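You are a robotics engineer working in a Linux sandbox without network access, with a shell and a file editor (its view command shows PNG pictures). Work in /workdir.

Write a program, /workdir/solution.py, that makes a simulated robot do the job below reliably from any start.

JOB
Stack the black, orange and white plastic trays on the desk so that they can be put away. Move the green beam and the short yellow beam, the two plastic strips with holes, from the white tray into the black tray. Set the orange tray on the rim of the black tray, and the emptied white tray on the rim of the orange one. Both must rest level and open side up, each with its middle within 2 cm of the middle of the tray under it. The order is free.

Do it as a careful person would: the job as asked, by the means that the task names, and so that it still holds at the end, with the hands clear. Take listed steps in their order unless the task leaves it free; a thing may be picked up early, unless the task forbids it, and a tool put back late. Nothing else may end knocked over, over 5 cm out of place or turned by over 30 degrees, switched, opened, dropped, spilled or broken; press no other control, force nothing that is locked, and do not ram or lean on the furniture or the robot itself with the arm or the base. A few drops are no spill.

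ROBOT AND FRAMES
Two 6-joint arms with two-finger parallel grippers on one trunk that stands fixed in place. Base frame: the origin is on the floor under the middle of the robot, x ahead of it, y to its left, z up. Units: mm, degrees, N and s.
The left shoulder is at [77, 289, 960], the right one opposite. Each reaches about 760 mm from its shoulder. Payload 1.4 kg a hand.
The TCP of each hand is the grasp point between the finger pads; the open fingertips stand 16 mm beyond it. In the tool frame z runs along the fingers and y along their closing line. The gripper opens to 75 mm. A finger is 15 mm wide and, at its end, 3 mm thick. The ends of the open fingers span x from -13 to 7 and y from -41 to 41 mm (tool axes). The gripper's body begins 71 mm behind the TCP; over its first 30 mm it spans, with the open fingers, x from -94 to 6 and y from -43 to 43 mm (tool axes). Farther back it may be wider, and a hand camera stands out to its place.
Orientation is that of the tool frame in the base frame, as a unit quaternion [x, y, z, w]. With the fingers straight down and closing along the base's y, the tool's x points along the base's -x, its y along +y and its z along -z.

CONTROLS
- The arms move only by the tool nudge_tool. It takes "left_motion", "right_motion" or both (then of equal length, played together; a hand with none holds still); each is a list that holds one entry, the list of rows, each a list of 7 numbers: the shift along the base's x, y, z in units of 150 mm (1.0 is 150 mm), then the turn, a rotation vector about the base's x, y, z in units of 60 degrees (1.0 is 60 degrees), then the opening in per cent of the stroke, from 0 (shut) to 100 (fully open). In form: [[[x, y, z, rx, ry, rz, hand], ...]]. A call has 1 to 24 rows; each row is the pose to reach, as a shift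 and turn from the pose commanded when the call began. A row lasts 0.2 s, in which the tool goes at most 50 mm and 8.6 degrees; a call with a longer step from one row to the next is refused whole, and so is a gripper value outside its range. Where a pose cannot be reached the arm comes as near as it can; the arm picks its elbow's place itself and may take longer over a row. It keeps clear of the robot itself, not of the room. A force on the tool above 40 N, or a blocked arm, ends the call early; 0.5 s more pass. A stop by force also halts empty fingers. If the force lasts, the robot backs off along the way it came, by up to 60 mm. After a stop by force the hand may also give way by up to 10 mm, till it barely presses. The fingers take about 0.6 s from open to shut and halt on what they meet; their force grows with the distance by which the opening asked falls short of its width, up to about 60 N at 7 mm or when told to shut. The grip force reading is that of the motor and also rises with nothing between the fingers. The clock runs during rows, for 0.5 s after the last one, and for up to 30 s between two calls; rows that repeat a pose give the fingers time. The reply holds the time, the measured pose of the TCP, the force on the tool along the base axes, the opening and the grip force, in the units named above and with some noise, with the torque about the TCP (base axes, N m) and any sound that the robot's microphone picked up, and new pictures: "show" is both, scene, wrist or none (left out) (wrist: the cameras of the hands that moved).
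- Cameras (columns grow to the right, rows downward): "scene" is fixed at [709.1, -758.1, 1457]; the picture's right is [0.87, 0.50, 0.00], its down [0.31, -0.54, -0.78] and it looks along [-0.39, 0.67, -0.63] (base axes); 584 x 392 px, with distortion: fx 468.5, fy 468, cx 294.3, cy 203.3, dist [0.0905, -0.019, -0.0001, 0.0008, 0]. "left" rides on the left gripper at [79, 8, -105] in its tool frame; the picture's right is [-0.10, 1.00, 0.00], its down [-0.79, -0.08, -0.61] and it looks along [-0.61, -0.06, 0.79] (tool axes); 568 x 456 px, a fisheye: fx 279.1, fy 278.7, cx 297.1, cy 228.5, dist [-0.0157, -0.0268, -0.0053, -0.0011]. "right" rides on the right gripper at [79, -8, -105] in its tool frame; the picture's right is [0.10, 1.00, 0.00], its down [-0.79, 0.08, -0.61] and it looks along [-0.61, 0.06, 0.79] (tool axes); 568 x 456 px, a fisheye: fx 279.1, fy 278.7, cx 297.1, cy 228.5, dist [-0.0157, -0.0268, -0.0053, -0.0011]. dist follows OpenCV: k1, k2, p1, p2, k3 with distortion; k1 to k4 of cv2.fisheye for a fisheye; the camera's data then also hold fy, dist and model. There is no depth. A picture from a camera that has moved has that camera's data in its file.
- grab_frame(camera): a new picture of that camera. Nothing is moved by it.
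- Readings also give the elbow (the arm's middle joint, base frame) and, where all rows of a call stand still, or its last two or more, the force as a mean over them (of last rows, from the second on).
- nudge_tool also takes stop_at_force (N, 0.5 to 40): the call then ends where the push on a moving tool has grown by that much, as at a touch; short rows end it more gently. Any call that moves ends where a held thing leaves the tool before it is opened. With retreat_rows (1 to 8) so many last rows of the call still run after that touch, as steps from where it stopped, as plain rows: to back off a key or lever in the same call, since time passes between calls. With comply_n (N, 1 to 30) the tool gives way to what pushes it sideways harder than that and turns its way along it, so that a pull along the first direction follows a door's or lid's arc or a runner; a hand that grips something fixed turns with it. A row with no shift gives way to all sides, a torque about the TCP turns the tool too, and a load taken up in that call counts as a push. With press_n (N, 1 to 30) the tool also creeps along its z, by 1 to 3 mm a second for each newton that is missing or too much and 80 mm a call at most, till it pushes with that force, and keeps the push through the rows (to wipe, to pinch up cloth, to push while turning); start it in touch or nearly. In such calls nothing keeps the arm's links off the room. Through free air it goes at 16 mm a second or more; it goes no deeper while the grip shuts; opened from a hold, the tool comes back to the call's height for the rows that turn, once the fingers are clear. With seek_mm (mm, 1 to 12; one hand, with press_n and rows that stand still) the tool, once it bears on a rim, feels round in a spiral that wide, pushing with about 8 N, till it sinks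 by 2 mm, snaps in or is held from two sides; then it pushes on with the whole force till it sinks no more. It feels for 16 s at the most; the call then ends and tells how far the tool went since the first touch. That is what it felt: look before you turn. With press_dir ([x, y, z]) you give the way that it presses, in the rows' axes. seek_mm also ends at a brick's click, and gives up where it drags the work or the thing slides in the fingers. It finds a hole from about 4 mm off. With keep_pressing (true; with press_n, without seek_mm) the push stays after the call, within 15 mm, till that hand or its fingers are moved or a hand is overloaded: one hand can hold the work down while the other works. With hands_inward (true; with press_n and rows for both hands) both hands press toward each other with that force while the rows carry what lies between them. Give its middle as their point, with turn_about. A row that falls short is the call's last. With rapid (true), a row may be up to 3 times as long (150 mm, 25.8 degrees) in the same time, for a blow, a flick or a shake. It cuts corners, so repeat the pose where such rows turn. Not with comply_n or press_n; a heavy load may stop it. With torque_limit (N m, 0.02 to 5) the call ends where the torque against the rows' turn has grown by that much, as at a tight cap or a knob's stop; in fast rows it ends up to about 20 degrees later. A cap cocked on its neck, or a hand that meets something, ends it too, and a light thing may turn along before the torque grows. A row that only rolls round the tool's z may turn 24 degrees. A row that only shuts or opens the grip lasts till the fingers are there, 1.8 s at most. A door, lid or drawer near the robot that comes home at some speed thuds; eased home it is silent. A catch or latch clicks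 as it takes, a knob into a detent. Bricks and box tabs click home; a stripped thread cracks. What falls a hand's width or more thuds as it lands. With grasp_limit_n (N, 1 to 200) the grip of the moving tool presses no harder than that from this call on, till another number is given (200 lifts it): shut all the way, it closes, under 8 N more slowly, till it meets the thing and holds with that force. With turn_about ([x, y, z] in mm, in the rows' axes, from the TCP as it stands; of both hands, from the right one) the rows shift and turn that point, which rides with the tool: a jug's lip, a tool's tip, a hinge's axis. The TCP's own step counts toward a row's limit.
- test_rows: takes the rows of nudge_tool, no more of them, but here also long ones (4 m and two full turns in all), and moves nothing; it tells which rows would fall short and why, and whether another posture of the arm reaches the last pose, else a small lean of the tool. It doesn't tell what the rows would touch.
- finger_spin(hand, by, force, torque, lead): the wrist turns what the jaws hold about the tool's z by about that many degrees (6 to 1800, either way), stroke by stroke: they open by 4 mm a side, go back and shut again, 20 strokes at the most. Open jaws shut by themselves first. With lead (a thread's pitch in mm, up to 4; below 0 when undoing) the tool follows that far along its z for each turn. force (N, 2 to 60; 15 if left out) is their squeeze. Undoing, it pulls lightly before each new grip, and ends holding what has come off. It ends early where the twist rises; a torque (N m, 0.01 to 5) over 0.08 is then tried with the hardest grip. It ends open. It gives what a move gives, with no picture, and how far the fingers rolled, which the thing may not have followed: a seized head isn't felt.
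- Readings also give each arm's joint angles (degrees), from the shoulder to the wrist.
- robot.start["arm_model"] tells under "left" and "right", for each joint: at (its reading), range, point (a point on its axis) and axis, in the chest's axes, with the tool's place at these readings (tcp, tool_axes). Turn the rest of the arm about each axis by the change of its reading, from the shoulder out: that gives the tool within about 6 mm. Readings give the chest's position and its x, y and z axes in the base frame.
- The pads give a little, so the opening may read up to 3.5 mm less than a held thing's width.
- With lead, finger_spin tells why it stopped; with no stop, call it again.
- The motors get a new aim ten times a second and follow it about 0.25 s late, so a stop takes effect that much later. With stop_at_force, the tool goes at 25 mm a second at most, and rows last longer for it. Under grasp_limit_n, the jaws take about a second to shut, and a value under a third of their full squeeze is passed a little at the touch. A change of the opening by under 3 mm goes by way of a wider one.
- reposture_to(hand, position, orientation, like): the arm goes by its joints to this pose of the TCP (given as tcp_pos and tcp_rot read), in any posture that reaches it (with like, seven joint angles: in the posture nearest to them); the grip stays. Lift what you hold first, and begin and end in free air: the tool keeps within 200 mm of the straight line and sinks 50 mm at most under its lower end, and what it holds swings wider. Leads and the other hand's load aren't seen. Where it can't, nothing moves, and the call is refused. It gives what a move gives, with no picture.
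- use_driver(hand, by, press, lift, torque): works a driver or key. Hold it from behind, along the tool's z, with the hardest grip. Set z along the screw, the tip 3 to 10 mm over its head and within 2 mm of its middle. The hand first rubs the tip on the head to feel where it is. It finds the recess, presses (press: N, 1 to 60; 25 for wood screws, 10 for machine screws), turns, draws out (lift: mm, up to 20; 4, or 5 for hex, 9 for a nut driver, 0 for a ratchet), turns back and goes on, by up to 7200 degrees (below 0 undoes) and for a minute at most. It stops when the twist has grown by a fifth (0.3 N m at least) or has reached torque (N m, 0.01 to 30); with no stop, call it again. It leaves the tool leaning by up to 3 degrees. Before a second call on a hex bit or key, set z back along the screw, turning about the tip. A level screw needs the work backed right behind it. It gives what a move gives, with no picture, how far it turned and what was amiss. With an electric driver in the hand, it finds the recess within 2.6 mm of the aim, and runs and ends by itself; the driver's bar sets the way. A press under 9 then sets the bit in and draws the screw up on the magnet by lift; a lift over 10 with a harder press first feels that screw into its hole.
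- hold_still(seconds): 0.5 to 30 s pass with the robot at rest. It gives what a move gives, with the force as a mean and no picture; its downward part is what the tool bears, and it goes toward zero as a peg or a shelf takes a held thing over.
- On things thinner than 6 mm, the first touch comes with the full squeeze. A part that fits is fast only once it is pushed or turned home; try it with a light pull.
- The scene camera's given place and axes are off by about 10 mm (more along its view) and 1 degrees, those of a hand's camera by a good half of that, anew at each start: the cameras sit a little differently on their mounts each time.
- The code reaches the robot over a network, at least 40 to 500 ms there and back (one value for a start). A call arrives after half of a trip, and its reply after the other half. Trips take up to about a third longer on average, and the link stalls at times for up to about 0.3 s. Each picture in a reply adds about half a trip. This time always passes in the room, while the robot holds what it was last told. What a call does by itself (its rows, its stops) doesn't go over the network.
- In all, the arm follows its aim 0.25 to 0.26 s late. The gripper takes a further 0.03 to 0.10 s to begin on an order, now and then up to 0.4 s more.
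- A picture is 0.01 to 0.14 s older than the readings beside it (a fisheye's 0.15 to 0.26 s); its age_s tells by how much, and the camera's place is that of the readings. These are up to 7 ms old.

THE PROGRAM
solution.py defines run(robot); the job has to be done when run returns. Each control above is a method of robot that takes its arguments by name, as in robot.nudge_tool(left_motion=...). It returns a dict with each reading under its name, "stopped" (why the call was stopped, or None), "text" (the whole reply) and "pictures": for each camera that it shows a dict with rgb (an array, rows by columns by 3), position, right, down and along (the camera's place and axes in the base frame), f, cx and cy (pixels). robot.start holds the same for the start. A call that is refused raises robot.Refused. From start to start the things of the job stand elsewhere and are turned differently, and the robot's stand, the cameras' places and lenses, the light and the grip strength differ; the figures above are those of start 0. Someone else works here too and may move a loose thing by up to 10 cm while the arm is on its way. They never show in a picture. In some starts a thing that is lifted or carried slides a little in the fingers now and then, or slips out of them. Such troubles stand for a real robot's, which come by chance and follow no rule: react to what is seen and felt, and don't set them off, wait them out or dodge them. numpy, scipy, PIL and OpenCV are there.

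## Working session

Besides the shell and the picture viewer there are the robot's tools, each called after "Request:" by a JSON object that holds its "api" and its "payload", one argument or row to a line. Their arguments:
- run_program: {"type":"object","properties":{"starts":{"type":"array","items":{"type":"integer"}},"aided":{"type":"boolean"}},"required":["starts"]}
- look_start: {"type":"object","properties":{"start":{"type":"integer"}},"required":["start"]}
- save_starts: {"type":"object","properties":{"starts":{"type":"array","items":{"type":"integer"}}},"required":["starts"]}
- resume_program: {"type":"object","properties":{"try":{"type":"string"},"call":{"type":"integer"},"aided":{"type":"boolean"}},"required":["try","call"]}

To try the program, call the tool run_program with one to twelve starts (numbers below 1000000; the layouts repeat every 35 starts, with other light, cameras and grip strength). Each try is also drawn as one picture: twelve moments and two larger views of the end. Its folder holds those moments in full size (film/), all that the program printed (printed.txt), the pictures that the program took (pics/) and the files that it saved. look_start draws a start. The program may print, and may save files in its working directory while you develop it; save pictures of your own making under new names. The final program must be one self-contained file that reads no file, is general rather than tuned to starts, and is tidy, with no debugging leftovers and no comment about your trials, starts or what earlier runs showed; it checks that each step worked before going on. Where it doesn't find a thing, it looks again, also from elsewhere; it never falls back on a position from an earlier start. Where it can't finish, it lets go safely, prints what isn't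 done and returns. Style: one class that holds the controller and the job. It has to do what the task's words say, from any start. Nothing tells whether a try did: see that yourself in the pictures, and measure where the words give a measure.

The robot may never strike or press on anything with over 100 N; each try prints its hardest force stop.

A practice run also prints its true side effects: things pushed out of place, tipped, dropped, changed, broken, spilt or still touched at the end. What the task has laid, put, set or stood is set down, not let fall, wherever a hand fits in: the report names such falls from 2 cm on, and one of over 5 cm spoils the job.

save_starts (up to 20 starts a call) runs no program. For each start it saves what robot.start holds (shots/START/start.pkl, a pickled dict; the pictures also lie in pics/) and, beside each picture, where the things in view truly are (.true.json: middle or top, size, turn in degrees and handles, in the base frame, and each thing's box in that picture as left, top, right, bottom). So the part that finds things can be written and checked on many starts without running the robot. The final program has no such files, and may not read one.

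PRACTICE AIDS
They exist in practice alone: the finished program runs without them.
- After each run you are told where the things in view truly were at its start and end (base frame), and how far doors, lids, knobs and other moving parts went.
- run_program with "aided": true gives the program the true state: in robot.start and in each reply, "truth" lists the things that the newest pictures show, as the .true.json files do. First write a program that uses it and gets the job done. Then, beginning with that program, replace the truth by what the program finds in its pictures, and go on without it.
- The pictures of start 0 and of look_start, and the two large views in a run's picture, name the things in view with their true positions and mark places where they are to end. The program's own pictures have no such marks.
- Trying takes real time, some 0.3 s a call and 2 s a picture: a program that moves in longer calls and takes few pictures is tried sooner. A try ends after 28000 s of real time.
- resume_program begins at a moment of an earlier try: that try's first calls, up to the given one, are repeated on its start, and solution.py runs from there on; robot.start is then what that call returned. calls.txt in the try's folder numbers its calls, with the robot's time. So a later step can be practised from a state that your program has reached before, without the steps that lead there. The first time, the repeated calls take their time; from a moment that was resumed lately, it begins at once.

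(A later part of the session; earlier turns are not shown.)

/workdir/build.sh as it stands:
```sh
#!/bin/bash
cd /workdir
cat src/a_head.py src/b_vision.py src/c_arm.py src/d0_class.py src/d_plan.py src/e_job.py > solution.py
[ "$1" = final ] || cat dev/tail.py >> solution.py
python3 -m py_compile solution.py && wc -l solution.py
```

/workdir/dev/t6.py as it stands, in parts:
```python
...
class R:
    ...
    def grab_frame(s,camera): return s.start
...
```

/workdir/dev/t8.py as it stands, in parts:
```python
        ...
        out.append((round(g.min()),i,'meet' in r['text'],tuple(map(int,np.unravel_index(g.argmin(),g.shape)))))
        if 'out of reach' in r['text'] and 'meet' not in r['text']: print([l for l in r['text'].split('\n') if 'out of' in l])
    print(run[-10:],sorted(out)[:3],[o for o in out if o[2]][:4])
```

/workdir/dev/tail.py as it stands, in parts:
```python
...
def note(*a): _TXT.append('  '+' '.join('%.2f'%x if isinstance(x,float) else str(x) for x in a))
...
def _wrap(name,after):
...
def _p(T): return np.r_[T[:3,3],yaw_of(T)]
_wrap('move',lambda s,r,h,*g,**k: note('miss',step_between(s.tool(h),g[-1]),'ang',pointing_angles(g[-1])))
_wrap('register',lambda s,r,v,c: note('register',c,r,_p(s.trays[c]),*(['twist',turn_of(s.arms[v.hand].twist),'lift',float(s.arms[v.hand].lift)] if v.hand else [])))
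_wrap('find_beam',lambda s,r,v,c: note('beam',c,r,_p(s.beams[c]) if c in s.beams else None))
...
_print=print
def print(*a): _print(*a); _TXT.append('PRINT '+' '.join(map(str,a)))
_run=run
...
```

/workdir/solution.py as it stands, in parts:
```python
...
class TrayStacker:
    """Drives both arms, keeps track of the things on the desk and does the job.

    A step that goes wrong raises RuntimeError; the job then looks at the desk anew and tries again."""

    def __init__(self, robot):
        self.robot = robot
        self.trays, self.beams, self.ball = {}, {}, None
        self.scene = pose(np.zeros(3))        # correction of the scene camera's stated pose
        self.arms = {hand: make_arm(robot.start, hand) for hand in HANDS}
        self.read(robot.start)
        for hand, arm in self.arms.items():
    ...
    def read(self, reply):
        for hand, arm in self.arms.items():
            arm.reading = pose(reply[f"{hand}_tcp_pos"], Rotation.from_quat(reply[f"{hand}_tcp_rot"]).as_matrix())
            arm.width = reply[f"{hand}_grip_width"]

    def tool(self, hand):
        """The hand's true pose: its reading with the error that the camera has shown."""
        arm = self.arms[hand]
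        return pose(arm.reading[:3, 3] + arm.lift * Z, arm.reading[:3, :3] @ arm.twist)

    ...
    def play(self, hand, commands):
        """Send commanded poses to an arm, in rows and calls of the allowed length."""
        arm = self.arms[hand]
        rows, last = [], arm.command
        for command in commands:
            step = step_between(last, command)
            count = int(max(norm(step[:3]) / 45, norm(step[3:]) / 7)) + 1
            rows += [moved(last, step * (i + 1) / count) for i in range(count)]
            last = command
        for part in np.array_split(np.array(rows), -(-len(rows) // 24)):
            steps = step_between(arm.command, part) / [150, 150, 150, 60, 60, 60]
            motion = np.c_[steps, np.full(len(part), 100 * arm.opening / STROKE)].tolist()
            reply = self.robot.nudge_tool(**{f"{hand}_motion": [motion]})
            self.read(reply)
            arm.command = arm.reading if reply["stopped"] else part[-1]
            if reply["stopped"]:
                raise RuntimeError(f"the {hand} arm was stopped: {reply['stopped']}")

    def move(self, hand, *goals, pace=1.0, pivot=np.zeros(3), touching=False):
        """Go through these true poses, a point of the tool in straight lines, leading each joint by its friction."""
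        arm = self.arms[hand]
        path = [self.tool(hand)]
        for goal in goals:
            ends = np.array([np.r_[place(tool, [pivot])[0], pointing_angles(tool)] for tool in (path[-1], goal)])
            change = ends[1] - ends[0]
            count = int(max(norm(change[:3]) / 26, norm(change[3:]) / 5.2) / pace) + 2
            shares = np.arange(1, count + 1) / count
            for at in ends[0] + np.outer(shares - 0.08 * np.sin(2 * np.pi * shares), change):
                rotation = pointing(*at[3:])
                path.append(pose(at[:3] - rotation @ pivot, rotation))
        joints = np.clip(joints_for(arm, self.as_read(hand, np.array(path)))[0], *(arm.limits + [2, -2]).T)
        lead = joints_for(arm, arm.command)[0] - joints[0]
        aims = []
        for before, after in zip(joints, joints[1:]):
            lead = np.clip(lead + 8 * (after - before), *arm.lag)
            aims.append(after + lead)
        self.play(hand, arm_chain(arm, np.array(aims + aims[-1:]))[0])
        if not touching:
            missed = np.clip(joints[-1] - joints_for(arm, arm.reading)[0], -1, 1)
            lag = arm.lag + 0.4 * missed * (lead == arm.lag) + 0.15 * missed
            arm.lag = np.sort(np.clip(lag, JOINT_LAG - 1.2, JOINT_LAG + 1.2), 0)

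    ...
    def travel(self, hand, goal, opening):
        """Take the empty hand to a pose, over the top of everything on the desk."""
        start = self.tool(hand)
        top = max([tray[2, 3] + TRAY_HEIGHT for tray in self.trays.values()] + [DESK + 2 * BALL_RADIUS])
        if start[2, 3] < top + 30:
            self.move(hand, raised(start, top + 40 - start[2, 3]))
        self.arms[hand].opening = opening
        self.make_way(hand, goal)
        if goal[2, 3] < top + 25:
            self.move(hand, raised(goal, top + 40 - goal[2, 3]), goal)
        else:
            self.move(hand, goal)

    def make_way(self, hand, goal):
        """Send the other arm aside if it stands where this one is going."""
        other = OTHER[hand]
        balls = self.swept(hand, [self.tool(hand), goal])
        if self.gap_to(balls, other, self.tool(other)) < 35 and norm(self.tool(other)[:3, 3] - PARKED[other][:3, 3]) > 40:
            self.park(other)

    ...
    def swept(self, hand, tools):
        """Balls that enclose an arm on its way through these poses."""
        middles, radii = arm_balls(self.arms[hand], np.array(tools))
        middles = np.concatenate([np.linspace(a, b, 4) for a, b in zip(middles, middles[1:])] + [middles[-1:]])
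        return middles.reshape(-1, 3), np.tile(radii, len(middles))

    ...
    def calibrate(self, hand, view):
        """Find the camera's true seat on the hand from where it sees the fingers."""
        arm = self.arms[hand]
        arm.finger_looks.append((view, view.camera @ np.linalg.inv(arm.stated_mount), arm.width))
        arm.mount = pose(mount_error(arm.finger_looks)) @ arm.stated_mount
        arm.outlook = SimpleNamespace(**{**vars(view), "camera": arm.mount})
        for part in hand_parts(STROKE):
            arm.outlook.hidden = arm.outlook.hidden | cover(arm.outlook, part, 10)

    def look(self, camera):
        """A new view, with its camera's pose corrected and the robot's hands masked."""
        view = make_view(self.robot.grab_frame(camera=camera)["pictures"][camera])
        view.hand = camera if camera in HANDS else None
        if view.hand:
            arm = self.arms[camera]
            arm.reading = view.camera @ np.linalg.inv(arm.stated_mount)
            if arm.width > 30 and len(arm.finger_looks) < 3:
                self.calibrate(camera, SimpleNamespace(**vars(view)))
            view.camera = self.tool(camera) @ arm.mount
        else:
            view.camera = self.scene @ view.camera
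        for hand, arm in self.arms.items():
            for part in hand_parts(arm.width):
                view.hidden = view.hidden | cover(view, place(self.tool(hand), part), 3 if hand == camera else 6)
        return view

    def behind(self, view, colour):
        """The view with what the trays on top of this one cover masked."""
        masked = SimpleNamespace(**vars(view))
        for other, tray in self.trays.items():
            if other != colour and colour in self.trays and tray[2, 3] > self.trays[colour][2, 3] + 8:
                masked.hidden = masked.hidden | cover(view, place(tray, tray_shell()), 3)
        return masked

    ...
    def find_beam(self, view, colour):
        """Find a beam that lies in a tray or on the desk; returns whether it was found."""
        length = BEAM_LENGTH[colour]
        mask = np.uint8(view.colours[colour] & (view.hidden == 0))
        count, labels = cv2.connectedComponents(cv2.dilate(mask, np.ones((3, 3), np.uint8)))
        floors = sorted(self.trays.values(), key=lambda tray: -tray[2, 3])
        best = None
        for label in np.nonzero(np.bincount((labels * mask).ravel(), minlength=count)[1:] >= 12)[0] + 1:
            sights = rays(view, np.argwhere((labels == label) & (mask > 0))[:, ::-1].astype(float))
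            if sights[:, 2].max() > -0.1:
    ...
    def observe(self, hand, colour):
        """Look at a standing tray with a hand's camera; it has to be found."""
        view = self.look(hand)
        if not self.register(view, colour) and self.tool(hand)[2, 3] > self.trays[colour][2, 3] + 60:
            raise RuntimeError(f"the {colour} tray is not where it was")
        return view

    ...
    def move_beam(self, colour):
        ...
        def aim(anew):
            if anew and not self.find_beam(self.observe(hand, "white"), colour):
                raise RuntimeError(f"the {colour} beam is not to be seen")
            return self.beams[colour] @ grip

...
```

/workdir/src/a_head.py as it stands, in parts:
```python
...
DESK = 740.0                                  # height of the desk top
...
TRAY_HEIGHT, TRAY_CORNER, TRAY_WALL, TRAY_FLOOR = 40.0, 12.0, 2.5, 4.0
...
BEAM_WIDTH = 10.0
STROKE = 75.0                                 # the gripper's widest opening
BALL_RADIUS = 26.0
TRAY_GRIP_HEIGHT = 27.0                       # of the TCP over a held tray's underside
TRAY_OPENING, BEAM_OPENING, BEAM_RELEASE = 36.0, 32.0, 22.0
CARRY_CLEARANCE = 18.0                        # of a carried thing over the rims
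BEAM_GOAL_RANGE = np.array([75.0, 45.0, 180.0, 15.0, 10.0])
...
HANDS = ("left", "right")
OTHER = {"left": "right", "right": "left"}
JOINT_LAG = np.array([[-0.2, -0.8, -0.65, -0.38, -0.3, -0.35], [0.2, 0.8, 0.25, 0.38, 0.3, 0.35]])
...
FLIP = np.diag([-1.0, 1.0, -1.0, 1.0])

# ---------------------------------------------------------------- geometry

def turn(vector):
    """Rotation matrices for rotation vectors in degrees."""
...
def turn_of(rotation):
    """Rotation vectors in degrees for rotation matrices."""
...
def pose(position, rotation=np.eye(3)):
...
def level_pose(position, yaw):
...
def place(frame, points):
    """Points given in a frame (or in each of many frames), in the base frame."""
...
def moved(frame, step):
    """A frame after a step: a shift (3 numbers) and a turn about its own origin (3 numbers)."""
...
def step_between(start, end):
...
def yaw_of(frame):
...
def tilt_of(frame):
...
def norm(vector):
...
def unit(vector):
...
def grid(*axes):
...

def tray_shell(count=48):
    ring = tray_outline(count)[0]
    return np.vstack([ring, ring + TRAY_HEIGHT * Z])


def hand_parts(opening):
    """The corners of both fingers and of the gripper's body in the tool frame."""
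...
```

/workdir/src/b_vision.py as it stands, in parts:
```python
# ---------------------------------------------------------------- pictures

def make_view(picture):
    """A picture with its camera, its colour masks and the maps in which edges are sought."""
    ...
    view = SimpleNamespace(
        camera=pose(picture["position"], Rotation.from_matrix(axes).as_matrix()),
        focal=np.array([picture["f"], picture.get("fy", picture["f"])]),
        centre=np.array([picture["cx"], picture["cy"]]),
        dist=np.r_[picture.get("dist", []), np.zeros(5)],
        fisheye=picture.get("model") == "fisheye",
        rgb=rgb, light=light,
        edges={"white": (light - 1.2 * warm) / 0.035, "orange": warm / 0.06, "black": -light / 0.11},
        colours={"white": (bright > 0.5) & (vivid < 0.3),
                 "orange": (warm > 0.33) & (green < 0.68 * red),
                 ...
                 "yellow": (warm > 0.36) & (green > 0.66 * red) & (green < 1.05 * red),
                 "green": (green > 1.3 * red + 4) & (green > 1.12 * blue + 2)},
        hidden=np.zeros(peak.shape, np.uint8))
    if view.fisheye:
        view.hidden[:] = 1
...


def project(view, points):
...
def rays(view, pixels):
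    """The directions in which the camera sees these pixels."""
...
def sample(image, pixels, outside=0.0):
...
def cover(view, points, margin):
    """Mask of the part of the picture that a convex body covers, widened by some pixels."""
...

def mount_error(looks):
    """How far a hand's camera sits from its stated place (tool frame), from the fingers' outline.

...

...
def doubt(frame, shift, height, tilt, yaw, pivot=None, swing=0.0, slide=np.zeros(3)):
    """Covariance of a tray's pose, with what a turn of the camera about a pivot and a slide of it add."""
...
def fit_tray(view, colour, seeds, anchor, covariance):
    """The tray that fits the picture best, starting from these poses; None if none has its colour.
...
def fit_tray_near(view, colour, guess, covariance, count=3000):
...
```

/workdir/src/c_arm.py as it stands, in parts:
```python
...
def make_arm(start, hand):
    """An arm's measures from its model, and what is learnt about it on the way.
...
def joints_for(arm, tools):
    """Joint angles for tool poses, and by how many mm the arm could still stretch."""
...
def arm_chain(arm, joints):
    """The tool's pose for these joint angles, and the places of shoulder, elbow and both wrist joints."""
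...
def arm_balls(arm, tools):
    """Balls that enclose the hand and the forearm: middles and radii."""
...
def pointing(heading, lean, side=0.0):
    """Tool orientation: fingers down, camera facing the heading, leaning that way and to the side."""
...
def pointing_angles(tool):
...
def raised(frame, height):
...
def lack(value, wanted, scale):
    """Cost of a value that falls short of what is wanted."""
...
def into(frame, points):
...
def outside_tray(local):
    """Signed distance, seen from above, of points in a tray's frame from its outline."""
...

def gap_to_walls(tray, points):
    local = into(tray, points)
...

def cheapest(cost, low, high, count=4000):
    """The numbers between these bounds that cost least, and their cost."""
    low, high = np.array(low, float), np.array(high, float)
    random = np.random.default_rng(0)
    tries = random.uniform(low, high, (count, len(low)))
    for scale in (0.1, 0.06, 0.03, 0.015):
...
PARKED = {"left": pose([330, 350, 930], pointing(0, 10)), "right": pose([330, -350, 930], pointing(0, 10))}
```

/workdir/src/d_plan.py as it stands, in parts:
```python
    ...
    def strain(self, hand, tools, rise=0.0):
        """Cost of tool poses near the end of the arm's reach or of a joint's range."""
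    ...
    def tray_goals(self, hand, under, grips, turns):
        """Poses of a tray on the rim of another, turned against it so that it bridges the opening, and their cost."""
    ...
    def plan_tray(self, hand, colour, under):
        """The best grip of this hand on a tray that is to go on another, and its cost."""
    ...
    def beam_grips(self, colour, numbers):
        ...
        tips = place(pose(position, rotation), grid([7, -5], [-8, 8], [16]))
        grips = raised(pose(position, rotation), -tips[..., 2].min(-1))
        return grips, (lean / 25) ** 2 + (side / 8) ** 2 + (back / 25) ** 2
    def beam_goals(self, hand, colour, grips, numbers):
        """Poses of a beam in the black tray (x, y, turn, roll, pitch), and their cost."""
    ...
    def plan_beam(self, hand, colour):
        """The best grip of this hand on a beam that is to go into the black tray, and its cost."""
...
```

```bash
cd /workdir && cp -r src dev/src_v1 && python3 - <<'E'
p='src/a_head.py'; s=open(p).read()
a=s.index('TRAY_GRIP_HEIGHT ='); b=s.index('HANDS =')
s=s[:a]+'''TRAY_GRIP_HEIGHT = 31.0                       # of the TCP over a held tray's underside
TRAY_OPENING, TRAY_RELEASE, BEAM_OPENING, BEAM_RELEASE = 36.0, 26.0, 32.0, 22.0
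TRAY_CLEARANCE, BEAM_CLEARANCE = 28.0, 16.0   # of a carried thing over the rims
CENTRED = 13.0                                # a tray farther off the middle of the one under it is set anew
LEANING = 9.0                                 # a tray tilted by more than this leans on something
BEAM_GOAL_RANGE = np.array([75.0, 45.0, 180.0, 15.0, 10.0])
DESK_AREA = np.array([[330.0, 780.0], [-480.0, 580.0]])   # x and y within which things are sought
GOOD_FIT = {"white": 0.58, "orange": 0.5, "black": 0.52}
FAIR_FIT = {"white": 0.42, "orange": 0.38, "black": 0.38}
STACK = (("orange", "black"), ("white", "orange"))
TRAYS = ("black", "orange", "white")
'''+s[b:]
open(p,'w').write(s)

p='src/b_vision.py'; s=open(p).read()
s=s.replace('''                 "green": (green > 1.3 * red + 4) & (green > 1.12 * blue + 2)},''','''                 "green": (green > 1.3 * red + 4) & (green > 1.12 * blue + 2),
                 "red": (red > 2.2 * green + 12) & (green < 1.3 * blue + 6)},''')
s=s.replace('''"white": (bright > 0.5) & (vivid < 0.3)''','''"white": (bright > 0.4) & (vivid < 0.36)''')
s=s.replace('''def mount_error(looks):''','''def blobs(view, colour):
    """For each patch of a colour below the horizon: the directions in which the camera sees its pixels."""
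    mask = np.uint8(view.colours[colour] & (view.hidden == 0))
    count, labels = cv2.connectedComponents(cv2.dilate(mask, np.ones((3, 3), np.uint8)))
    labels = labels * mask
    for label in np.nonzero(np.bincount(labels.ravel(), minlength=count)[1:] >= 12)[0] + 1:
        sights = rays(view, np.argwhere(labels == label)[:, ::-1].astype(float))
        if sights[:, 2].max() < -0.05:
            yield sights


def at_height(view, sights, height):
    eye = view.camera[:3, 3]
    return eye + sights * ((height - eye[2]) / sights[..., 2:])


def mount_error(looks):''')
open(p,'w').write(s)

p='src/c_arm.py'; s=open(p).read()
s=s.replace('''def cheapest(cost, low, high, count=4000):
    """The numbers between these bounds that cost least, and their cost."""
    low, high = np.array(low, float), np.array(high, float)
    random = np.random.default_rng(0)
''','''def cheapest(random, cost, low, high, count=4000):
    """The numbers between these bounds that cost least, and their cost."""
    low, high = np.array(low, float), np.array(high, float)
''')
s=s.replace('''def gap_to_walls(''','''def on_desk(point):
    return ((point[:2] > DESK_AREA[:, 0]) & (point[:2] < DESK_AREA[:, 1])).all()


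def gap_to_walls(''')
open(p,'w').write(s)

p='src/d_plan.py'; s=open(p).read()
s=s.replace("cheapest(cost,","cheapest(self.random, cost,").replace("CARRY_CLEARANCE","TRAY_CLEARANCE")
s=s.replace("grips = raised(pose(position, rotation), -tips[..., 2].min(-1))","grips = raised(pose(position, rotation), 2 - tips[..., 2].min(-1))")
open(p,'w').write(s)
E
cat > src/d0_class.py <<'E'
class TrayStacker:
    """Drives both arms, keeps track of the things on the desk and does the job.

    A step that goes wrong raises RuntimeError; the job then lets go, looks anew and goes on from what it sees."""

    def __init__(self, robot):
        self.robot = robot
        self.random = np.random.default_rng(0)
        self.trays, self.beams, self.ball = {}, {}, None
        self.last_seen = {}                   # where the things that are lost were last
        self.arms = {hand: make_arm(robot.start, hand) for hand in HANDS}
        self.read(robot.start)
        for hand, arm in self.arms.items():
            view = make_view(robot.start["pictures"][hand])
            arm.command, arm.opening, arm.lag = arm.reading, STROKE, JOINT_LAG.copy()
            arm.twist, arm.shift, arm.known = np.eye(3), np.zeros(3), False
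            arm.stated_mount = np.linalg.inv(arm.reading) @ view.camera
            arm.finger_looks, arm.load = [], None
            self.calibrate(hand, view)

    # ------------------------------------------------------------ what is known

    def top(self):
        """The height of the highest thing on the desk."""
        return max([DESK + 2 * BALL_RADIUS] + [place(tray, tray_shell())[:, 2].max() for tray in self.trays.values()])

    def holder(self, colour):
        """The tray in which a beam lies; None if it lies elsewhere."""
        for name, tray in self.trays.items():
            local = into(tray, self.beams[colour][:3, 3])
            if outside_tray(local) < 0 and abs(local[2] - TRAY_FLOOR) < 12:
                return name
        return None

    def rests_on(self, colour, under, tolerance=CENTRED):
        offset = into(self.trays[under], self.trays[colour][:3, 3])
        return norm(offset[:2]) < tolerance and abs(offset[2] - TRAY_HEIGHT) < 8 and tilt_of(self.trays[colour]) < 4

    def set_tray(self, colour, tray):
        """Note a tray's pose; the beams in it go along."""
        for beam in self.beams:
            if self.holder(beam) == colour:
                self.beams[beam] = tray @ np.linalg.inv(self.trays[colour]) @ self.beams[beam]
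        self.trays[colour] = tray

    def lose(self, colour, why):
        """Forget where a thing is, so that it is sought again, and give up the step."""
        known = self.trays if colour in TRAYS else self.beams
        if colour in known:
            self.last_seen[colour] = known.pop(colour)
        raise RuntimeError(f"the {name_of(colour)} {why}")

    # ------------------------------------------------------------ moving

    def read(self, reply):
        for hand, arm in self.arms.items():
            arm.reading = pose(reply[f"{hand}_tcp_pos"], Rotation.from_quat(reply[f"{hand}_tcp_rot"]).as_matrix())
            arm.width = reply[f"{hand}_grip_width"]

    def tool(self, hand):
        """The hand's true pose: its reading with the error that the camera has shown."""
        arm = self.arms[hand]
        return pose(arm.reading[:3, 3] + arm.shift, arm.reading[:3, :3] @ arm.twist)

    def as_read(self, hand, tools):
        arm = self.arms[hand]
        return pose(tools[..., :3, 3] - arm.shift, tools[..., :3, :3] @ arm.twist.T)

    def play(self, hand, commands):
        """Send commanded poses to an arm, in rows and calls of the allowed length."""
        arm = self.arms[hand]
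        rows, last = [], arm.command
        for command in commands:
            step = step_between(last, command)
            count = int(max(norm(step[:3]) / 45, norm(step[3:]) / 7)) + 1
            rows += [moved(last, step * (i + 1) / count) for i in range(count)]
            last = command
        for part in np.array_split(np.array(rows), -(-len(rows) // 24)):
            steps = step_between(arm.command, part) / [150, 150, 150, 60, 60, 60]
            motion = np.c_[steps, np.full(len(part), 100 * arm.opening / STROKE)].tolist()
            reply = self.robot.nudge_tool(**{f"{hand}_motion": [motion]})
            self.read(reply)
            hindered = reply["stopped"] or "out of reach" in reply["text"] and \
                norm(step_between(arm.reading, part[-1]) / [25, 25, 25, 6, 6, 6]) > 1
            arm.command = arm.reading if hindered else part[-1]
            self.check_grip(hand)
            if hindered:
                raise RuntimeError(f"the {hand} arm did not get there: {reply['stopped'] or 'out of reach'}")

    def check_grip(self, hand):
        arm = self.arms[hand]
        if arm.load and arm.width < arm.load.least_width:
            load, arm.load = arm.load, None
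            self.last_seen[load.colour] = self.tool(hand) @ np.linalg.inv(load.grip)
            self.lose(load.colour, "has slipped out of the fingers")

    def move(self, hand, *goals, pace=1.0, pivot=np.zeros(3), touching=False):
        """Go through these true poses, a point of the tool in straight lines, leading each joint by its friction."""
        arm = self.arms[hand]
        path = [self.tool(hand)]
        for goal in goals:
            ends = np.array([np.r_[place(tool, [pivot])[0], pointing_angles(tool)] for tool in (path[-1], goal)])
            change = ends[1] - ends[0]
            count = int(max(norm(change[:3]) / 26, norm(change[3:]) / 5.2) / pace) + 2
            shares = np.arange(1, count + 1) / count
            for at in ends[0] + np.outer(shares - 0.08 * np.sin(2 * np.pi * shares), change):
                rotation = pointing(*at[3:])
                path.append(pose(at[:3] - rotation @ pivot, rotation))
        joints = np.clip(joints_for(arm, self.as_read(hand, np.array(path)))[0], *(arm.limits + [2, -2]).T)
        lead = joints_for(arm, arm.command)[0] - joints[0]
        aims = []
        for before, after in zip(joints, joints[1:]):
            lead = np.clip(lead + 8 * (after - before), *arm.lag)
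            aims.append(after + lead)
        self.play(hand, arm_chain(arm, np.array(aims + aims[-1:]))[0])
        missed = joints[-1] - joints_for(arm, arm.reading)[0]
        if not touching and np.abs(missed).max() < 2.5:
            lag = arm.lag + np.clip(missed, -1, 1) * (0.4 * (lead == arm.lag) + 0.15)
            arm.lag = np.sort(np.clip(lag, JOINT_LAG - 1.2, JOINT_LAG + 1.2), 0)

    def set_opening(self, hand, opening):
        arm = self.arms[hand]
        arm.opening = opening
        self.play(hand, [arm.command] * 2)

    def rise(self, hand):
        """Draw the hand straight up, clear of everything on the desk."""
        lacking = self.top() + 40 - self.tool(hand)[2, 3]
        if lacking > 10:
            self.move(hand, raised(self.tool(hand), lacking), pace=0.7)

    def travel(self, hand, goal, opening=STROKE, polite=True):
        """Take the empty hand to a pose, over the top of everything on the desk."""
        self.rise(hand)
        if polite:
            self.make_way(hand, goal)
        self.arms[hand].opening = opening
        lacking = self.top() + 40 - goal[2, 3]
        self.move(hand, *([raised(goal, lacking)] if lacking > 15 else []), goal)

    def make_way(self, hand, goal):
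        """Send the other arm aside if it stands where this one is going."""
        other = OTHER[hand]
        if not self.arms[other].load and self.gap_to(self.swept(hand, [self.tool(hand), goal]), other, self.tool(other)) < 45:
            self.park(other)

    def park(self, hand):
        if norm(self.tool(hand)[:3, 3] - PARKED[hand][:3, 3]) > 40:
            self.travel(hand, PARKED[hand], polite=False)

    def swept(self, hand, tools):
        """Balls that enclose an arm on its way through these poses."""
        middles, radii = arm_balls(self.arms[hand], np.array(tools))
        middles = np.concatenate([np.linspace(a, b, 4) for a, b in zip(middles, middles[1:])] + [middles[-1:]])
        return middles.reshape(-1, 3), np.tile(radii, len(middles))

    def gap_to(self, balls, hand, tools):
        middles, radii = arm_balls(self.arms[hand], tools)
        return (norm(middles[..., None, :] - balls[0]) - radii[:, None] - balls[1]).min((-1, -2))

    # ------------------------------------------------------------ looking

    def calibrate(self, hand, view):
        """Find the camera's true seat on the hand from where it sees the fingers."""
        arm = self.arms[hand]
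        arm.finger_looks.append((view, view.camera @ np.linalg.inv(arm.stated_mount), arm.width))
        arm.mount = pose(mount_error(arm.finger_looks)) @ arm.stated_mount
        arm.outlook = SimpleNamespace(**{**vars(view), "camera": arm.mount})
        for part in hand_parts(STROKE):
            arm.outlook.hidden = arm.outlook.hidden | cover(arm.outlook, part, 10)

    def look(self, camera):
        """A new view, with its camera's pose corrected and the robot's hands masked."""
        view = make_view(self.robot.grab_frame(camera=camera)["pictures"][camera])
        view.hand = camera if camera in HANDS else None
        if view.hand:
            arm = self.arms[camera]
            arm.reading = view.camera @ np.linalg.inv(arm.stated_mount)
            if arm.width > 30 and len(arm.finger_looks) < 3:
                self.calibrate(camera, SimpleNamespace(**vars(view)))
            view.camera = self.tool(camera) @ arm.mount
        for hand, arm in self.arms.items():
            for part in hand_parts(arm.width):
                view.hidden = view.hidden | cover(view, place(self.tool(hand), part), 3 if hand == camera else 6)
        return view

    def behind(self, view, colour, guess, held=None):
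        """The view with what the trays on top of this one cover masked."""
        masked = SimpleNamespace(**vars(view))
        for tray in [tray for other, tray in self.trays.items() if other != colour] + ([] if held is None else [held]):
            if tray[2, 3] > guess[2, 3] + 8:
                masked.hidden = masked.hidden | cover(view, place(tray, tray_shell()), 3)
        return masked

    def sight(self, view, colour, guess, doubts, held=None):
        """Fit a tray near a guess, with ever wider doubts; a wider one has to fit clearly better. None if none fits."""
        masked, best = self.behind(view, colour, guess, held), None
        for covariance in doubts:
            fit = fit_tray_near(masked, colour, guess, covariance)
            if fit and fit.in_view > 0.25 and fit.score > (best.score + 0.06 if best else FAIR_FIT[colour]):
                best = fit
            if best and best.score > GOOD_FIT[colour] + 0.1:
                break
        return best

    def register(self, view, colour, anew=False):
        """Find a tray in a hand's view and, as it stands level, the error of that hand's reading.

        Its place is noted if it has moved or is to be measured anew. Returns whether it was found."""
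        arm, guess = self.arms[view.hand], self.trays[colour]
        pivot, swing = self.tool(view.hand)[:3, 3], 2.2 if arm.known else 3.5
        doubts = [doubt(guess, 10, 6, 0.1, 2, pivot, swing)]
        if into(guess, view.camera[:3, 3])[2] > 100:
            doubts.append(doubt(guess, 50, 6, 0.1, 8, pivot, swing))
        if anew and colour in self.last_seen:
            doubts.append(doubt(guess, 25, 20, 10, 15))
        fit = self.sight(view, colour, guess, doubts)
        if not fit:
            return False
        if tilt_of(fit.pose) > LEANING and colour in self.last_seen:
            self.set_tray(colour, fit.pose)
            return True
        rotation = turn(np.degrees(np.cross(fit.pose[:3, 2], Z)))
        left = (yaw_of(guess) - yaw_of(pose(pivot, rotation) @ fit.pose) + 90) % 180 - 90
        stayed = norm(fit.pose[:2, 3] - guess[:2, 3]) < 32 and abs(left) < 9
        if stayed:
            rotation = turn(left * (0.4 if arm.known else 1.0) * Z) @ rotation
        mend = pose(pivot - rotation @ pivot, rotation)
        found = mend @ fit.pose
        shift = np.r_[guess[:2, 3], tier_height(found[2, 3])] - found[:3, 3]
        if anew or not stayed:
            shift[:2] = -arm.shift[:2] if anew else 0
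        arm.twist = arm.reading[:3, :3].T @ rotation @ arm.reading[:3, :3] @ arm.twist
        arm.shift, arm.known = arm.shift + shift, True
        view.camera = pose(shift) @ mend @ view.camera
        self.set_tray(colour, level_pose(found[:3, 3] + shift, yaw_of(guess) + (yaw_of(found) - yaw_of(guess) + 90) % 180 - 90))
        return True

    def refit(self, view, colour, shift, held=None):
        """Note the place of a level tray from a view whose camera is known well. Returns whether it was found."""
        guess = self.trays[colour]
        fit = self.sight(view, colour, guess, [doubt(guess, shift, 2, 0.7, 2), doubt(guess, 45, 2, 0.7, 8)], held)
        if fit and (fit.score > GOOD_FIT[colour] or norm(fit.pose[:2, 3] - guess[:2, 3]) < 2 * shift):
            self.set_tray(colour, level_pose([*fit.pose[:2, 3], guess[2, 3]], yaw_of(fit.pose)))
            return True
        return False

    def search_tray(self, view, colour):
        """Look for a tray all over the desk and, if it has fallen, in any attitude near where it was last."""
        spots = grid(np.arange(*DESK_AREA[0], 12), np.arange(*DESK_AREA[1], 12), [DESK])
        around = project(view, spots[:, None] + grid([-60, 0, 60], [-60, 0, 60], [20]))
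        spots = spots[sample(view.colours[colour] & (view.hidden == 0), around).sum(1) > 1.5]
        seeds = level_pose(spots[:, None], np.arange(0, 180, 12.0)).reshape(-1, 4, 4)
        slide = view.camera[:3, 2] * (8 if view.hand else 30)
        best = fit_tray(view, colour, seeds, None, doubt(None, 15, 6, 2.5 if view.hand else 0.7, 10, slide=slide))
        if not best or best.score < GOOD_FIT[colour] or best.in_view < 0.45:
            return
        middle = at_height(view, best.pose[:3, 3] - view.camera[:3, 3], DESK)
        self.trays[colour] = level_pose(middle, yaw_of(best.pose))

    def find_beam(self, view, colour):
        """Find a beam that lies in a tray or on the desk; returns whether it was found."""
        length, best = BEAM_LENGTH[colour], None
        floors = sorted(self.trays.values(), key=lambda tray: -tray[2, 3])
        for sights in blobs(view, colour):
            for tray in floors + [None]:
                floor = DESK if tray is None else tray[2, 3] + TRAY_FLOOR
                points = at_height(view, sights, floor + BEAM_WIDTH / 2)
                if tray is None or outside_tray(into(tray, points.mean(0))) < 0:
                    break
            flat = points[:, :2] - points[:, :2].mean(0)
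            along = np.r_[np.linalg.eigh(flat.T @ flat)[1][:, 1], 0]
            across = np.cross(Z, along)
            ends, sides = np.percentile(points @ along, [0.5, 99.5]), np.percentile(points @ across, [3, 97])
            parallax = BEAM_WIDTH * 0.8 * abs(sights.mean(0) @ np.c_[along, across]) / -sights[:, 2].mean()
            seen, width = np.r_[np.diff(ends), np.diff(sides)] - parallax
            middle = ends.mean() * along + sides.mean() * across + floor * Z
            if not (0.4 * length < seen < length + 20 and 2 < width < 17 and seen > 1.8 * width and on_desk(middle)):
                continue
            if colour in self.beams and seen < length - 6:
                slack = (length - seen) / 2
                middle += along * np.clip((self.beams[colour][:3, 3] - middle) @ along, -slack, slack)
            misfit = abs(seen - length) / length + abs(width - BEAM_WIDTH) / 20
            if best is None or misfit < best[0]:
                heading = np.degrees(np.arctan2(along[1], along[0]))
                former = yaw_of(self.beams[colour]) if colour in self.beams else 0.0
                best = misfit, level_pose(middle, former + (heading - former + 90) % 180 - 90)
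        if best:
            self.beams[colour] = best[1]
        return best is not None

    def find_ball(self, view):
        """Note the red ball, which rolls off at a touch, if it is in full view."""
        for sights in blobs(view, "red"):
            middle = at_height(view, sights.mean(0), DESK + BALL_RADIUS)
            radius = np.sqrt(len(sights) / np.pi) / view.focal[0] * norm(middle - view.camera[:3, 3])
            if 0.75 < radius / BALL_RADIUS < 1.4 and on_desk(middle + 60 * Y):
                self.ball = middle

    def viewpoint(self, hand, points, elevation, distance, balls=None):
        """A pose from which the hand's camera sees these points, past some balls and clear of them."""
        arm, now, top = self.arms[hand], self.tool(hand), self.top()
        middle = points.mean(0)
        radial = np.degrees(np.arctan2(*(middle - arm.base)[1::-1]))

        def poses(numbers):
            bearing, steep, away, aside, lean = numbers.T
            eye = middle - away[:, None] * (turn(np.outer(bearing, Z)) @ turn(np.outer(steep, Y)))[..., 0]
            rotation = pointing(bearing + aside, lean)
            return pose(eye - rotation @ arm.mount[:3, 3], rotation)

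        def cost(numbers):
            tools = poses(numbers)
            pixels = project(arm.outlook, place(np.linalg.inv(tools), points))
            total = 25 * sample(arm.outlook.hidden, pixels, 1.0).mean(1)
            total += lack(-norm(pixels - arm.outlook.centre).max(1), -190, 40)
            total += ((numbers[:, 1] - elevation) / 12) ** 2 + ((numbers[:, 2] - distance) / 60) ** 2
            total += self.strain(hand, tools) + lack(tools[:, 2, 3], top + 45, 8) + lack(-tools[:, 0, 3], -660, 20)
            total += (np.abs(yaw_of(tools @ FLIP) - yaw_of(now @ FLIP)) / 120) ** 2
            if balls is not None:
                total += lack(self.gap_to(balls, hand, tools), 75, 12)
                eyes = place(tools, [arm.mount[:3, 3]])
                sights, offsets = points - eyes, balls[0][-12:] - eyes
                depth = np.clip(offsets @ np.swapaxes(unit(sights), 1, 2), 0, norm(sights)[:, None])
                miss = norm(offsets[:, :, None] - depth[..., None] * unit(sights)[:, None])
                total += 8 * (miss < 0.8 * balls[1][-12:, None]).any(1).mean(1)
            return total

        numbers, _ = cheapest(self.random, cost, [radial - 100, 22, 190, -35, 0], [radial + 100, 80, 480, 35, 50], 1500)
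        return poses(numbers[None])[0]

E
cat > src/e_job.py <<'E'

    # ------------------------------------------------------------ finding things

    def missing(self):
        return [colour for colour in (*TRAYS, *BEAM_LENGTH) if colour not in self.trays and colour not in self.beams]

    def lookouts(self):
        """Views of the desk: from the fixed camera, then from the hands at ever other places."""
        yield self.look("scene")
        for hand in HANDS:
            self.park(hand)
        yield self.look("scene")
        spots = [self.last_seen[colour][:3, 3] * [1, 1, 0] for colour in self.missing() if colour in self.last_seen]
        for spot in [*spots, *grid([500, 620], [-240, -60, 100, 320], [0])]:
            for hand in ("left", "right") if abs(spot[1]) < 150 else ("left" if spot[1] > 0 else "right",):
                self.travel(hand, self.viewpoint(hand, spot + grid([-110, 110], [-110, 110], [DESK]), 65, 300))
                view = self.look(hand)
                any(self.register(view, colour) for colour in self.nearest_trays(spot)[:2])
                yield view

    def nearest_trays(self, point):
        return sorted(self.trays, key=lambda colour: norm(self.trays[colour][:2, 3] - point[:2]))

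    def survey(self):
        """Look for what is missing till all is found."""
        for view in self.lookouts():
            self.find_ball(view)
            for colour in self.missing():
                (self.search_tray if colour in TRAYS else self.find_beam)(view, colour)
            if not self.missing():
                return
        raise LookupError("not found: " + ", ".join(map(name_of, self.missing())))

    def inspect(self, hand, colour):
        """Measure a tray or a beam from above, and what lies round it."""
        if colour in TRAYS:
            tray, points = colour, place(self.trays[colour], tray_shell(10))
        elif self.holder(colour):
            tray = self.holder(colour)
            points = place(self.trays[tray], tray_shell(10))
        else:
            tray = self.nearest_trays(self.beams[colour][:3, 3])[0]
            points = self.beams[colour][:3, 3] + grid([-70, 70], [-70, 70], [0])
        self.travel(hand, self.viewpoint(hand, points, 62, 230))
        view = self.look(hand)
        if self.register(view, tray, anew=True):
            for other, frame in self.trays.items():
                if other != tray and tilt_of(frame) < 1 and norm(frame[:3, 3] - self.trays[tray][:3, 3]) < 330:
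                    self.refit(view, other, 12)
        elif colour == tray or self.holder(colour):
            self.lose(tray, "is not where it was")
        self.find_ball(view)
        if self.trays["orange"][2, 3] < DESK + 20:
            found = [beam for beam in list(self.beams) if self.find_beam(view, beam)]
            if colour in BEAM_LENGTH and colour not in found:
                self.lose(colour, "is not where it was")

    # ------------------------------------------------------------ handling

    def choose_hand(self, plan, *what):
        """The hand for which a step is planned best."""
        return min(HANDS, key=lambda hand: plan(hand, *what)[1])

    def hover(self, hand, aim, tolerance):
        """Look and correct till the hand is at the pose that aim() gives after a new look."""
        for _ in range(3):
            goal = aim()
            miss = step_between(self.tool(hand), goal)
            if norm(miss[:3]) > 40 or norm(miss[3:]) > 15:
                raise RuntimeError("a thing has been moved")
            if abs(miss[:3] @ goal[:3, 1]) < tolerance and norm(miss[:3]) < 2 * tolerance:
                break
            self.move(hand, goal, pace=0.5)

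    def grasp(self, hand, colour, grip, widths):
        """Shut the fingers on a thing; it is held if the opening lies between these widths."""
        arm = self.arms[hand]
        self.set_opening(hand, 0)
        if not widths[0] < arm.width < widths[1]:
            self.set_opening(hand, BEAM_RELEASE)
            raise RuntimeError(f"the fingers have missed the {name_of(colour)}")
        former = (self.trays if colour in TRAYS else self.beams).pop(colour)
        arm.load = SimpleNamespace(colour=colour, grip=grip, least_width=widths[0], former=former, taken_at=arm.reading)

    def release(self, hand, frame):
        """Let go of what the hand has set down at this pose, and draw the hand out."""
        arm = self.arms[hand]
        colour, arm.load = arm.load.colour, None
        (self.trays if colour in TRAYS else self.beams)[colour] = frame
        self.set_opening(hand, TRAY_RELEASE if colour in TRAYS else BEAM_RELEASE)
        self.rise(hand)

    def put_back(self, hand):
        """Set a held thing down where it was taken from."""
        arm = self.arms[hand]
        load = arm.load
        goal = pose(load.taken_at[:3, 3] + arm.shift, load.taken_at[:3, :3] @ arm.twist)
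        if norm(goal[:2, 3] - self.tool(hand)[:2, 3]) > 12:
            height = max(self.carry_height(load.colour) - load.former[2, 3], 0)
            over = raised(self.tool(hand), goal[2, 3] + height - self.tool(hand)[2, 3])
            self.move(hand, over, raised(goal, height), pace=0.7, pivot=np.linalg.inv(load.grip)[:3, 3])
        self.move(hand, goal, pace=0.4, touching=True)
        self.release(hand, load.former)

    def carry_height(self, colour):
        """The height at which a thing's underside clears all rims."""
        rims = max(place(tray, tray_shell())[:, 2].max() for tray in self.trays.values())
        return rims + (TRAY_CLEARANCE if colour in TRAYS else BEAM_CLEARANCE)

    def pick_beam(self, hand, colour):
        self.inspect(hand, colour)
        grip, _ = self.plan_beam(hand, colour)
        tray = self.holder(colour) or self.nearest_trays(self.beams[colour][:3, 3])[0]
        self.travel(hand, raised(self.beams[colour] @ grip, 55), BEAM_OPENING)

        def aim(height, needed):
            view = self.look(hand)
            registered = self.register(view, tray)
            if not self.find_beam(view, colour) and (needed or not registered):
                raise RuntimeError(f"the {colour} beam is not to be seen")
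            return raised(self.beams[colour] @ grip, height)

        self.hover(hand, lambda: aim(55, True), 7)
        self.move(hand, raised(self.beams[colour] @ grip, 45), raised(self.beams[colour] @ grip, 20), pace=0.5)
        self.hover(hand, lambda: aim(20, False), 4)
        self.move(hand, self.beams[colour] @ grip, pace=0.4, touching=True)
        heading, lean, _ = pointing_angles(grip)
        self.grasp(hand, colour, pose(grip[:3, 3] * [1, 0, 1], pointing(heading, lean)), (5, 13))

    def lay_beam(self, hand, colour):
        grip = self.arms[hand].load.grip
        lift = self.carry_height(colour) - self.arms[hand].load.former[2, 3]
        self.move(hand, raised(self.tool(hand), lift), pace=0.6)
        for _ in range(3):
            planned = self.trays["black"]
            numbers, _ = cheapest(self.random, lambda tries: self.beam_goals(hand, colour, grip, tries)[1],
                                  -BEAM_GOAL_RANGE, BEAM_GOAL_RANGE)

            def goal(height):
                return raised(self.beam_goals(hand, colour, grip, numbers[None])[0][0] @ grip, height)

            def aim(height):
                if not self.register(self.look(hand), "black") and height > 30:
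                    raise RuntimeError("the black tray is not where it was")
                return goal(height)

            over = self.carry_height(colour) - DESK - TRAY_FLOOR
            self.make_way(hand, goal(over))
            self.move(hand, goal(over), pivot=np.linalg.inv(grip)[:3, 3])
            aim(over)
            if norm(self.trays["black"][:3, 3] - planned[:3, 3]) < 1:
                break
        self.move(hand, goal(over), goal(18), pace=0.5)
        self.hover(hand, lambda: aim(18), 6)
        self.move(hand, goal(0), pace=0.4, touching=True)
        self.release(hand, goal(0) @ np.linalg.inv(grip))

    def move_beam(self, colour):
        hand = self.choose_hand(self.plan_beam, colour)
        self.pick_beam(hand, colour)
        self.lay_beam(hand, colour)
        self.inspect(hand, colour)

    def pick_tray(self, hand, colour, under):
        """Take a tray by a wall, with the other hand's camera set to watch the tray that it is to go on."""
        other = OTHER[hand]
        self.inspect(hand, colour)
        grip, _ = self.plan_tray(hand, colour, under)
        self.travel(hand, self.trays[colour] @ raised(grip, 50), TRAY_OPENING)
        goal = self.tray_goal(hand, under, grip)
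        shells = np.vstack([place(frame, tray_shell(8)) for frame in (self.trays[under], raised(goal, 20))])
        balls = self.swept(hand, [self.tool(hand), raised(goal @ grip, 60), goal @ grip])
        self.travel(other, self.viewpoint(other, shells, 40, 300, balls), polite=False)
        if not self.register(self.look(other), under):
            self.lose(under, "is not where it was")

        def aim(height):
            if not self.register(self.look(hand), colour) and height:
                raise RuntimeError(f"the {colour} tray is not where it was")
            return self.trays[colour] @ raised(grip, height)

        self.hover(hand, lambda: aim(50), 6)
        self.move(hand, *(self.trays[colour] @ raised(grip, height) for height in (40, 0)), pace=0.5, touching=True)
        self.hover(hand, lambda: aim(0), 4)
        self.grasp(hand, colour, np.linalg.inv(self.trays[colour]) @ self.tool(hand), (1, 6))

    def tray_goal(self, hand, under, grip):
        turns, _ = cheapest(self.random, lambda tries: self.tray_goals(hand, under, grip, tries[:, 0])[1], [-180], [180], 200)
        return self.tray_goals(hand, under, grip, turns)[0][0]

    def set_tray_on(self, hand, colour, under):
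        """Carry the held tray over another and lower it on to the rim, led by the other hand's camera."""
        load = self.arms[hand].load
        seat = np.linalg.inv(self.trays[under]) @ self.tray_goal(hand, under, load.grip)
        lift = self.carry_height(colour) - place(load.former, tray_shell())[:, 2].min()
        self.move(hand, raised(self.tool(hand), lift), pace=0.6)
        height = self.carry_height(colour) - self.trays[under][2, 3] - TRAY_HEIGHT
        for _ in range(10):
            self.move(hand, raised(self.trays[under] @ seat @ load.grip, height), pace=1.0 if height > 20 else 0.4,
                      pivot=np.linalg.inv(load.grip)[:3, 3], touching=height < 5)
            view, guess = self.look(OTHER[hand]), self.tool(hand) @ np.linalg.inv(load.grip)
            held = self.sight(view, colour, guess, [doubt(guess, 12, 7, 3, 4), doubt(guess, 25, 15, 12, 10)])
            if not held:
                raise RuntimeError(f"the {colour} tray is not to be seen in the hand")
            self.refit(view, under, 2, held.pose)
            load.grip = np.linalg.inv(held.pose) @ self.tool(hand)
            miss = step_between(self.trays[under] @ seat, held.pose)
            aside, gap, tilt = norm(miss[:2]), miss[2], tilt_of(held.pose)
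            note("held", held.score, miss)
            if height < 5 and aside < 6 and gap < 6 and tilt < 3:
                self.release(hand, self.trays[under] @ level_pose((seat[:3, 3] + miss[:3] * [1, 1, 0]), yaw_of(seat) + miss[5]))
                return
            height = TRAY_CLEARANCE - 6 if aside > 15 or tilt > 5 else 10 if aside > 5 or tilt > 2 or gap > 18 else -3
        raise RuntimeError(f"the {colour} tray does not come to rest on the {under} one")

    def stack(self, colour, under):
        hand = self.choose_hand(self.plan_tray, colour, under)
        self.pick_tray(hand, colour, under)
        self.set_tray_on(hand, colour, under)
        self.park(hand)
        view = self.look(OTHER[hand])
        if not self.refit(view, colour, 6):
            self.lose(colour, "is not where it was set")
        self.refit(view, under, 2)

    # ------------------------------------------------------------ the job

    def left_to_do(self):
        """The steps that are not done, each with its words."""
        steps = [(f"the {colour} beam is not in the black tray", self.move_beam, colour)
                 for colour in BEAM_LENGTH if colour not in self.beams or self.holder(colour) != "black"]
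        return steps + [(f"the {colour} tray is not on the {under} one", self.stack, colour, under) for colour, under in STACK
                        if colour not in self.trays or under not in self.trays or not self.rests_on(colour, under)]

    def run(self):
        for _ in range(16):
            try:
                for hand, arm in self.arms.items():
                    if arm.load:
                        self.put_back(hand)
                    self.rise(hand)
                if self.missing():
                    self.survey()
                if not self.arms["right"].known:
                    self.inspect("right", "black")
                if not self.left_to_do():
                    break
                _, step, *what = self.left_to_do()[0]
                step(*what)
            except (RuntimeError, self.robot.Refused) as trouble:
                print(trouble)
                self.look("scene")
            except LookupError as trouble:
                print(trouble)
                break
        for hand in HANDS:
            self.park(hand)
        print("; ".join(words for words, *_ in self.left_to_do()) or "done")


def run(robot):
    TrayStacker(robot).run()
E
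python3 - <<'E'
p='/workdir/src/a_head.py'; s=open(p).read()
s=s.replace('''def tray_shell(''','''def tier_height(height):
    """The nearest height at which a tray can stand level: on the desk or on one or two others."""
    return DESK + TRAY_HEIGHT * np.clip(np.round((height - DESK) / TRAY_HEIGHT), 0, 2)


def tray_shell(''')
s=s.replace('''# ---------------------------------------------------------------- geometry
''','''def name_of(colour):
    return f"{colour} tray" if colour in TRAYS else f"{colour} beam"


# ---------------------------------------------------------------- geometry
''')
open(p,'w').write(s)
p='/workdir/dev/tail.py'; s=open(p).read()
s=s.replace("""lambda s,r,v,c: note('register',c,r,_p(s.trays[c]),*(['twist',turn_of(s.arms[v.hand].twist),'lift',float(s.arms[v.hand].lift)] if v.hand else [])))""",
"""lambda s,r,v,c,**k: note('register',c,r,_p(s.trays[c]),'twist',turn_of(s.arms[v.hand].twist),'shift',s.arms[v.hand].shift))
_wrap('find_ball',lambda s,r,v: note('ball',s.ball))""")
s=s.replace("def print(*a): _print(*a); _TXT","def print(*a): _print(*a,'[%d]'%(len(_LOG)-1)); _TXT")
open(p,'w').write(s)
E
./build.sh
```

```text
1218 solution.py
```

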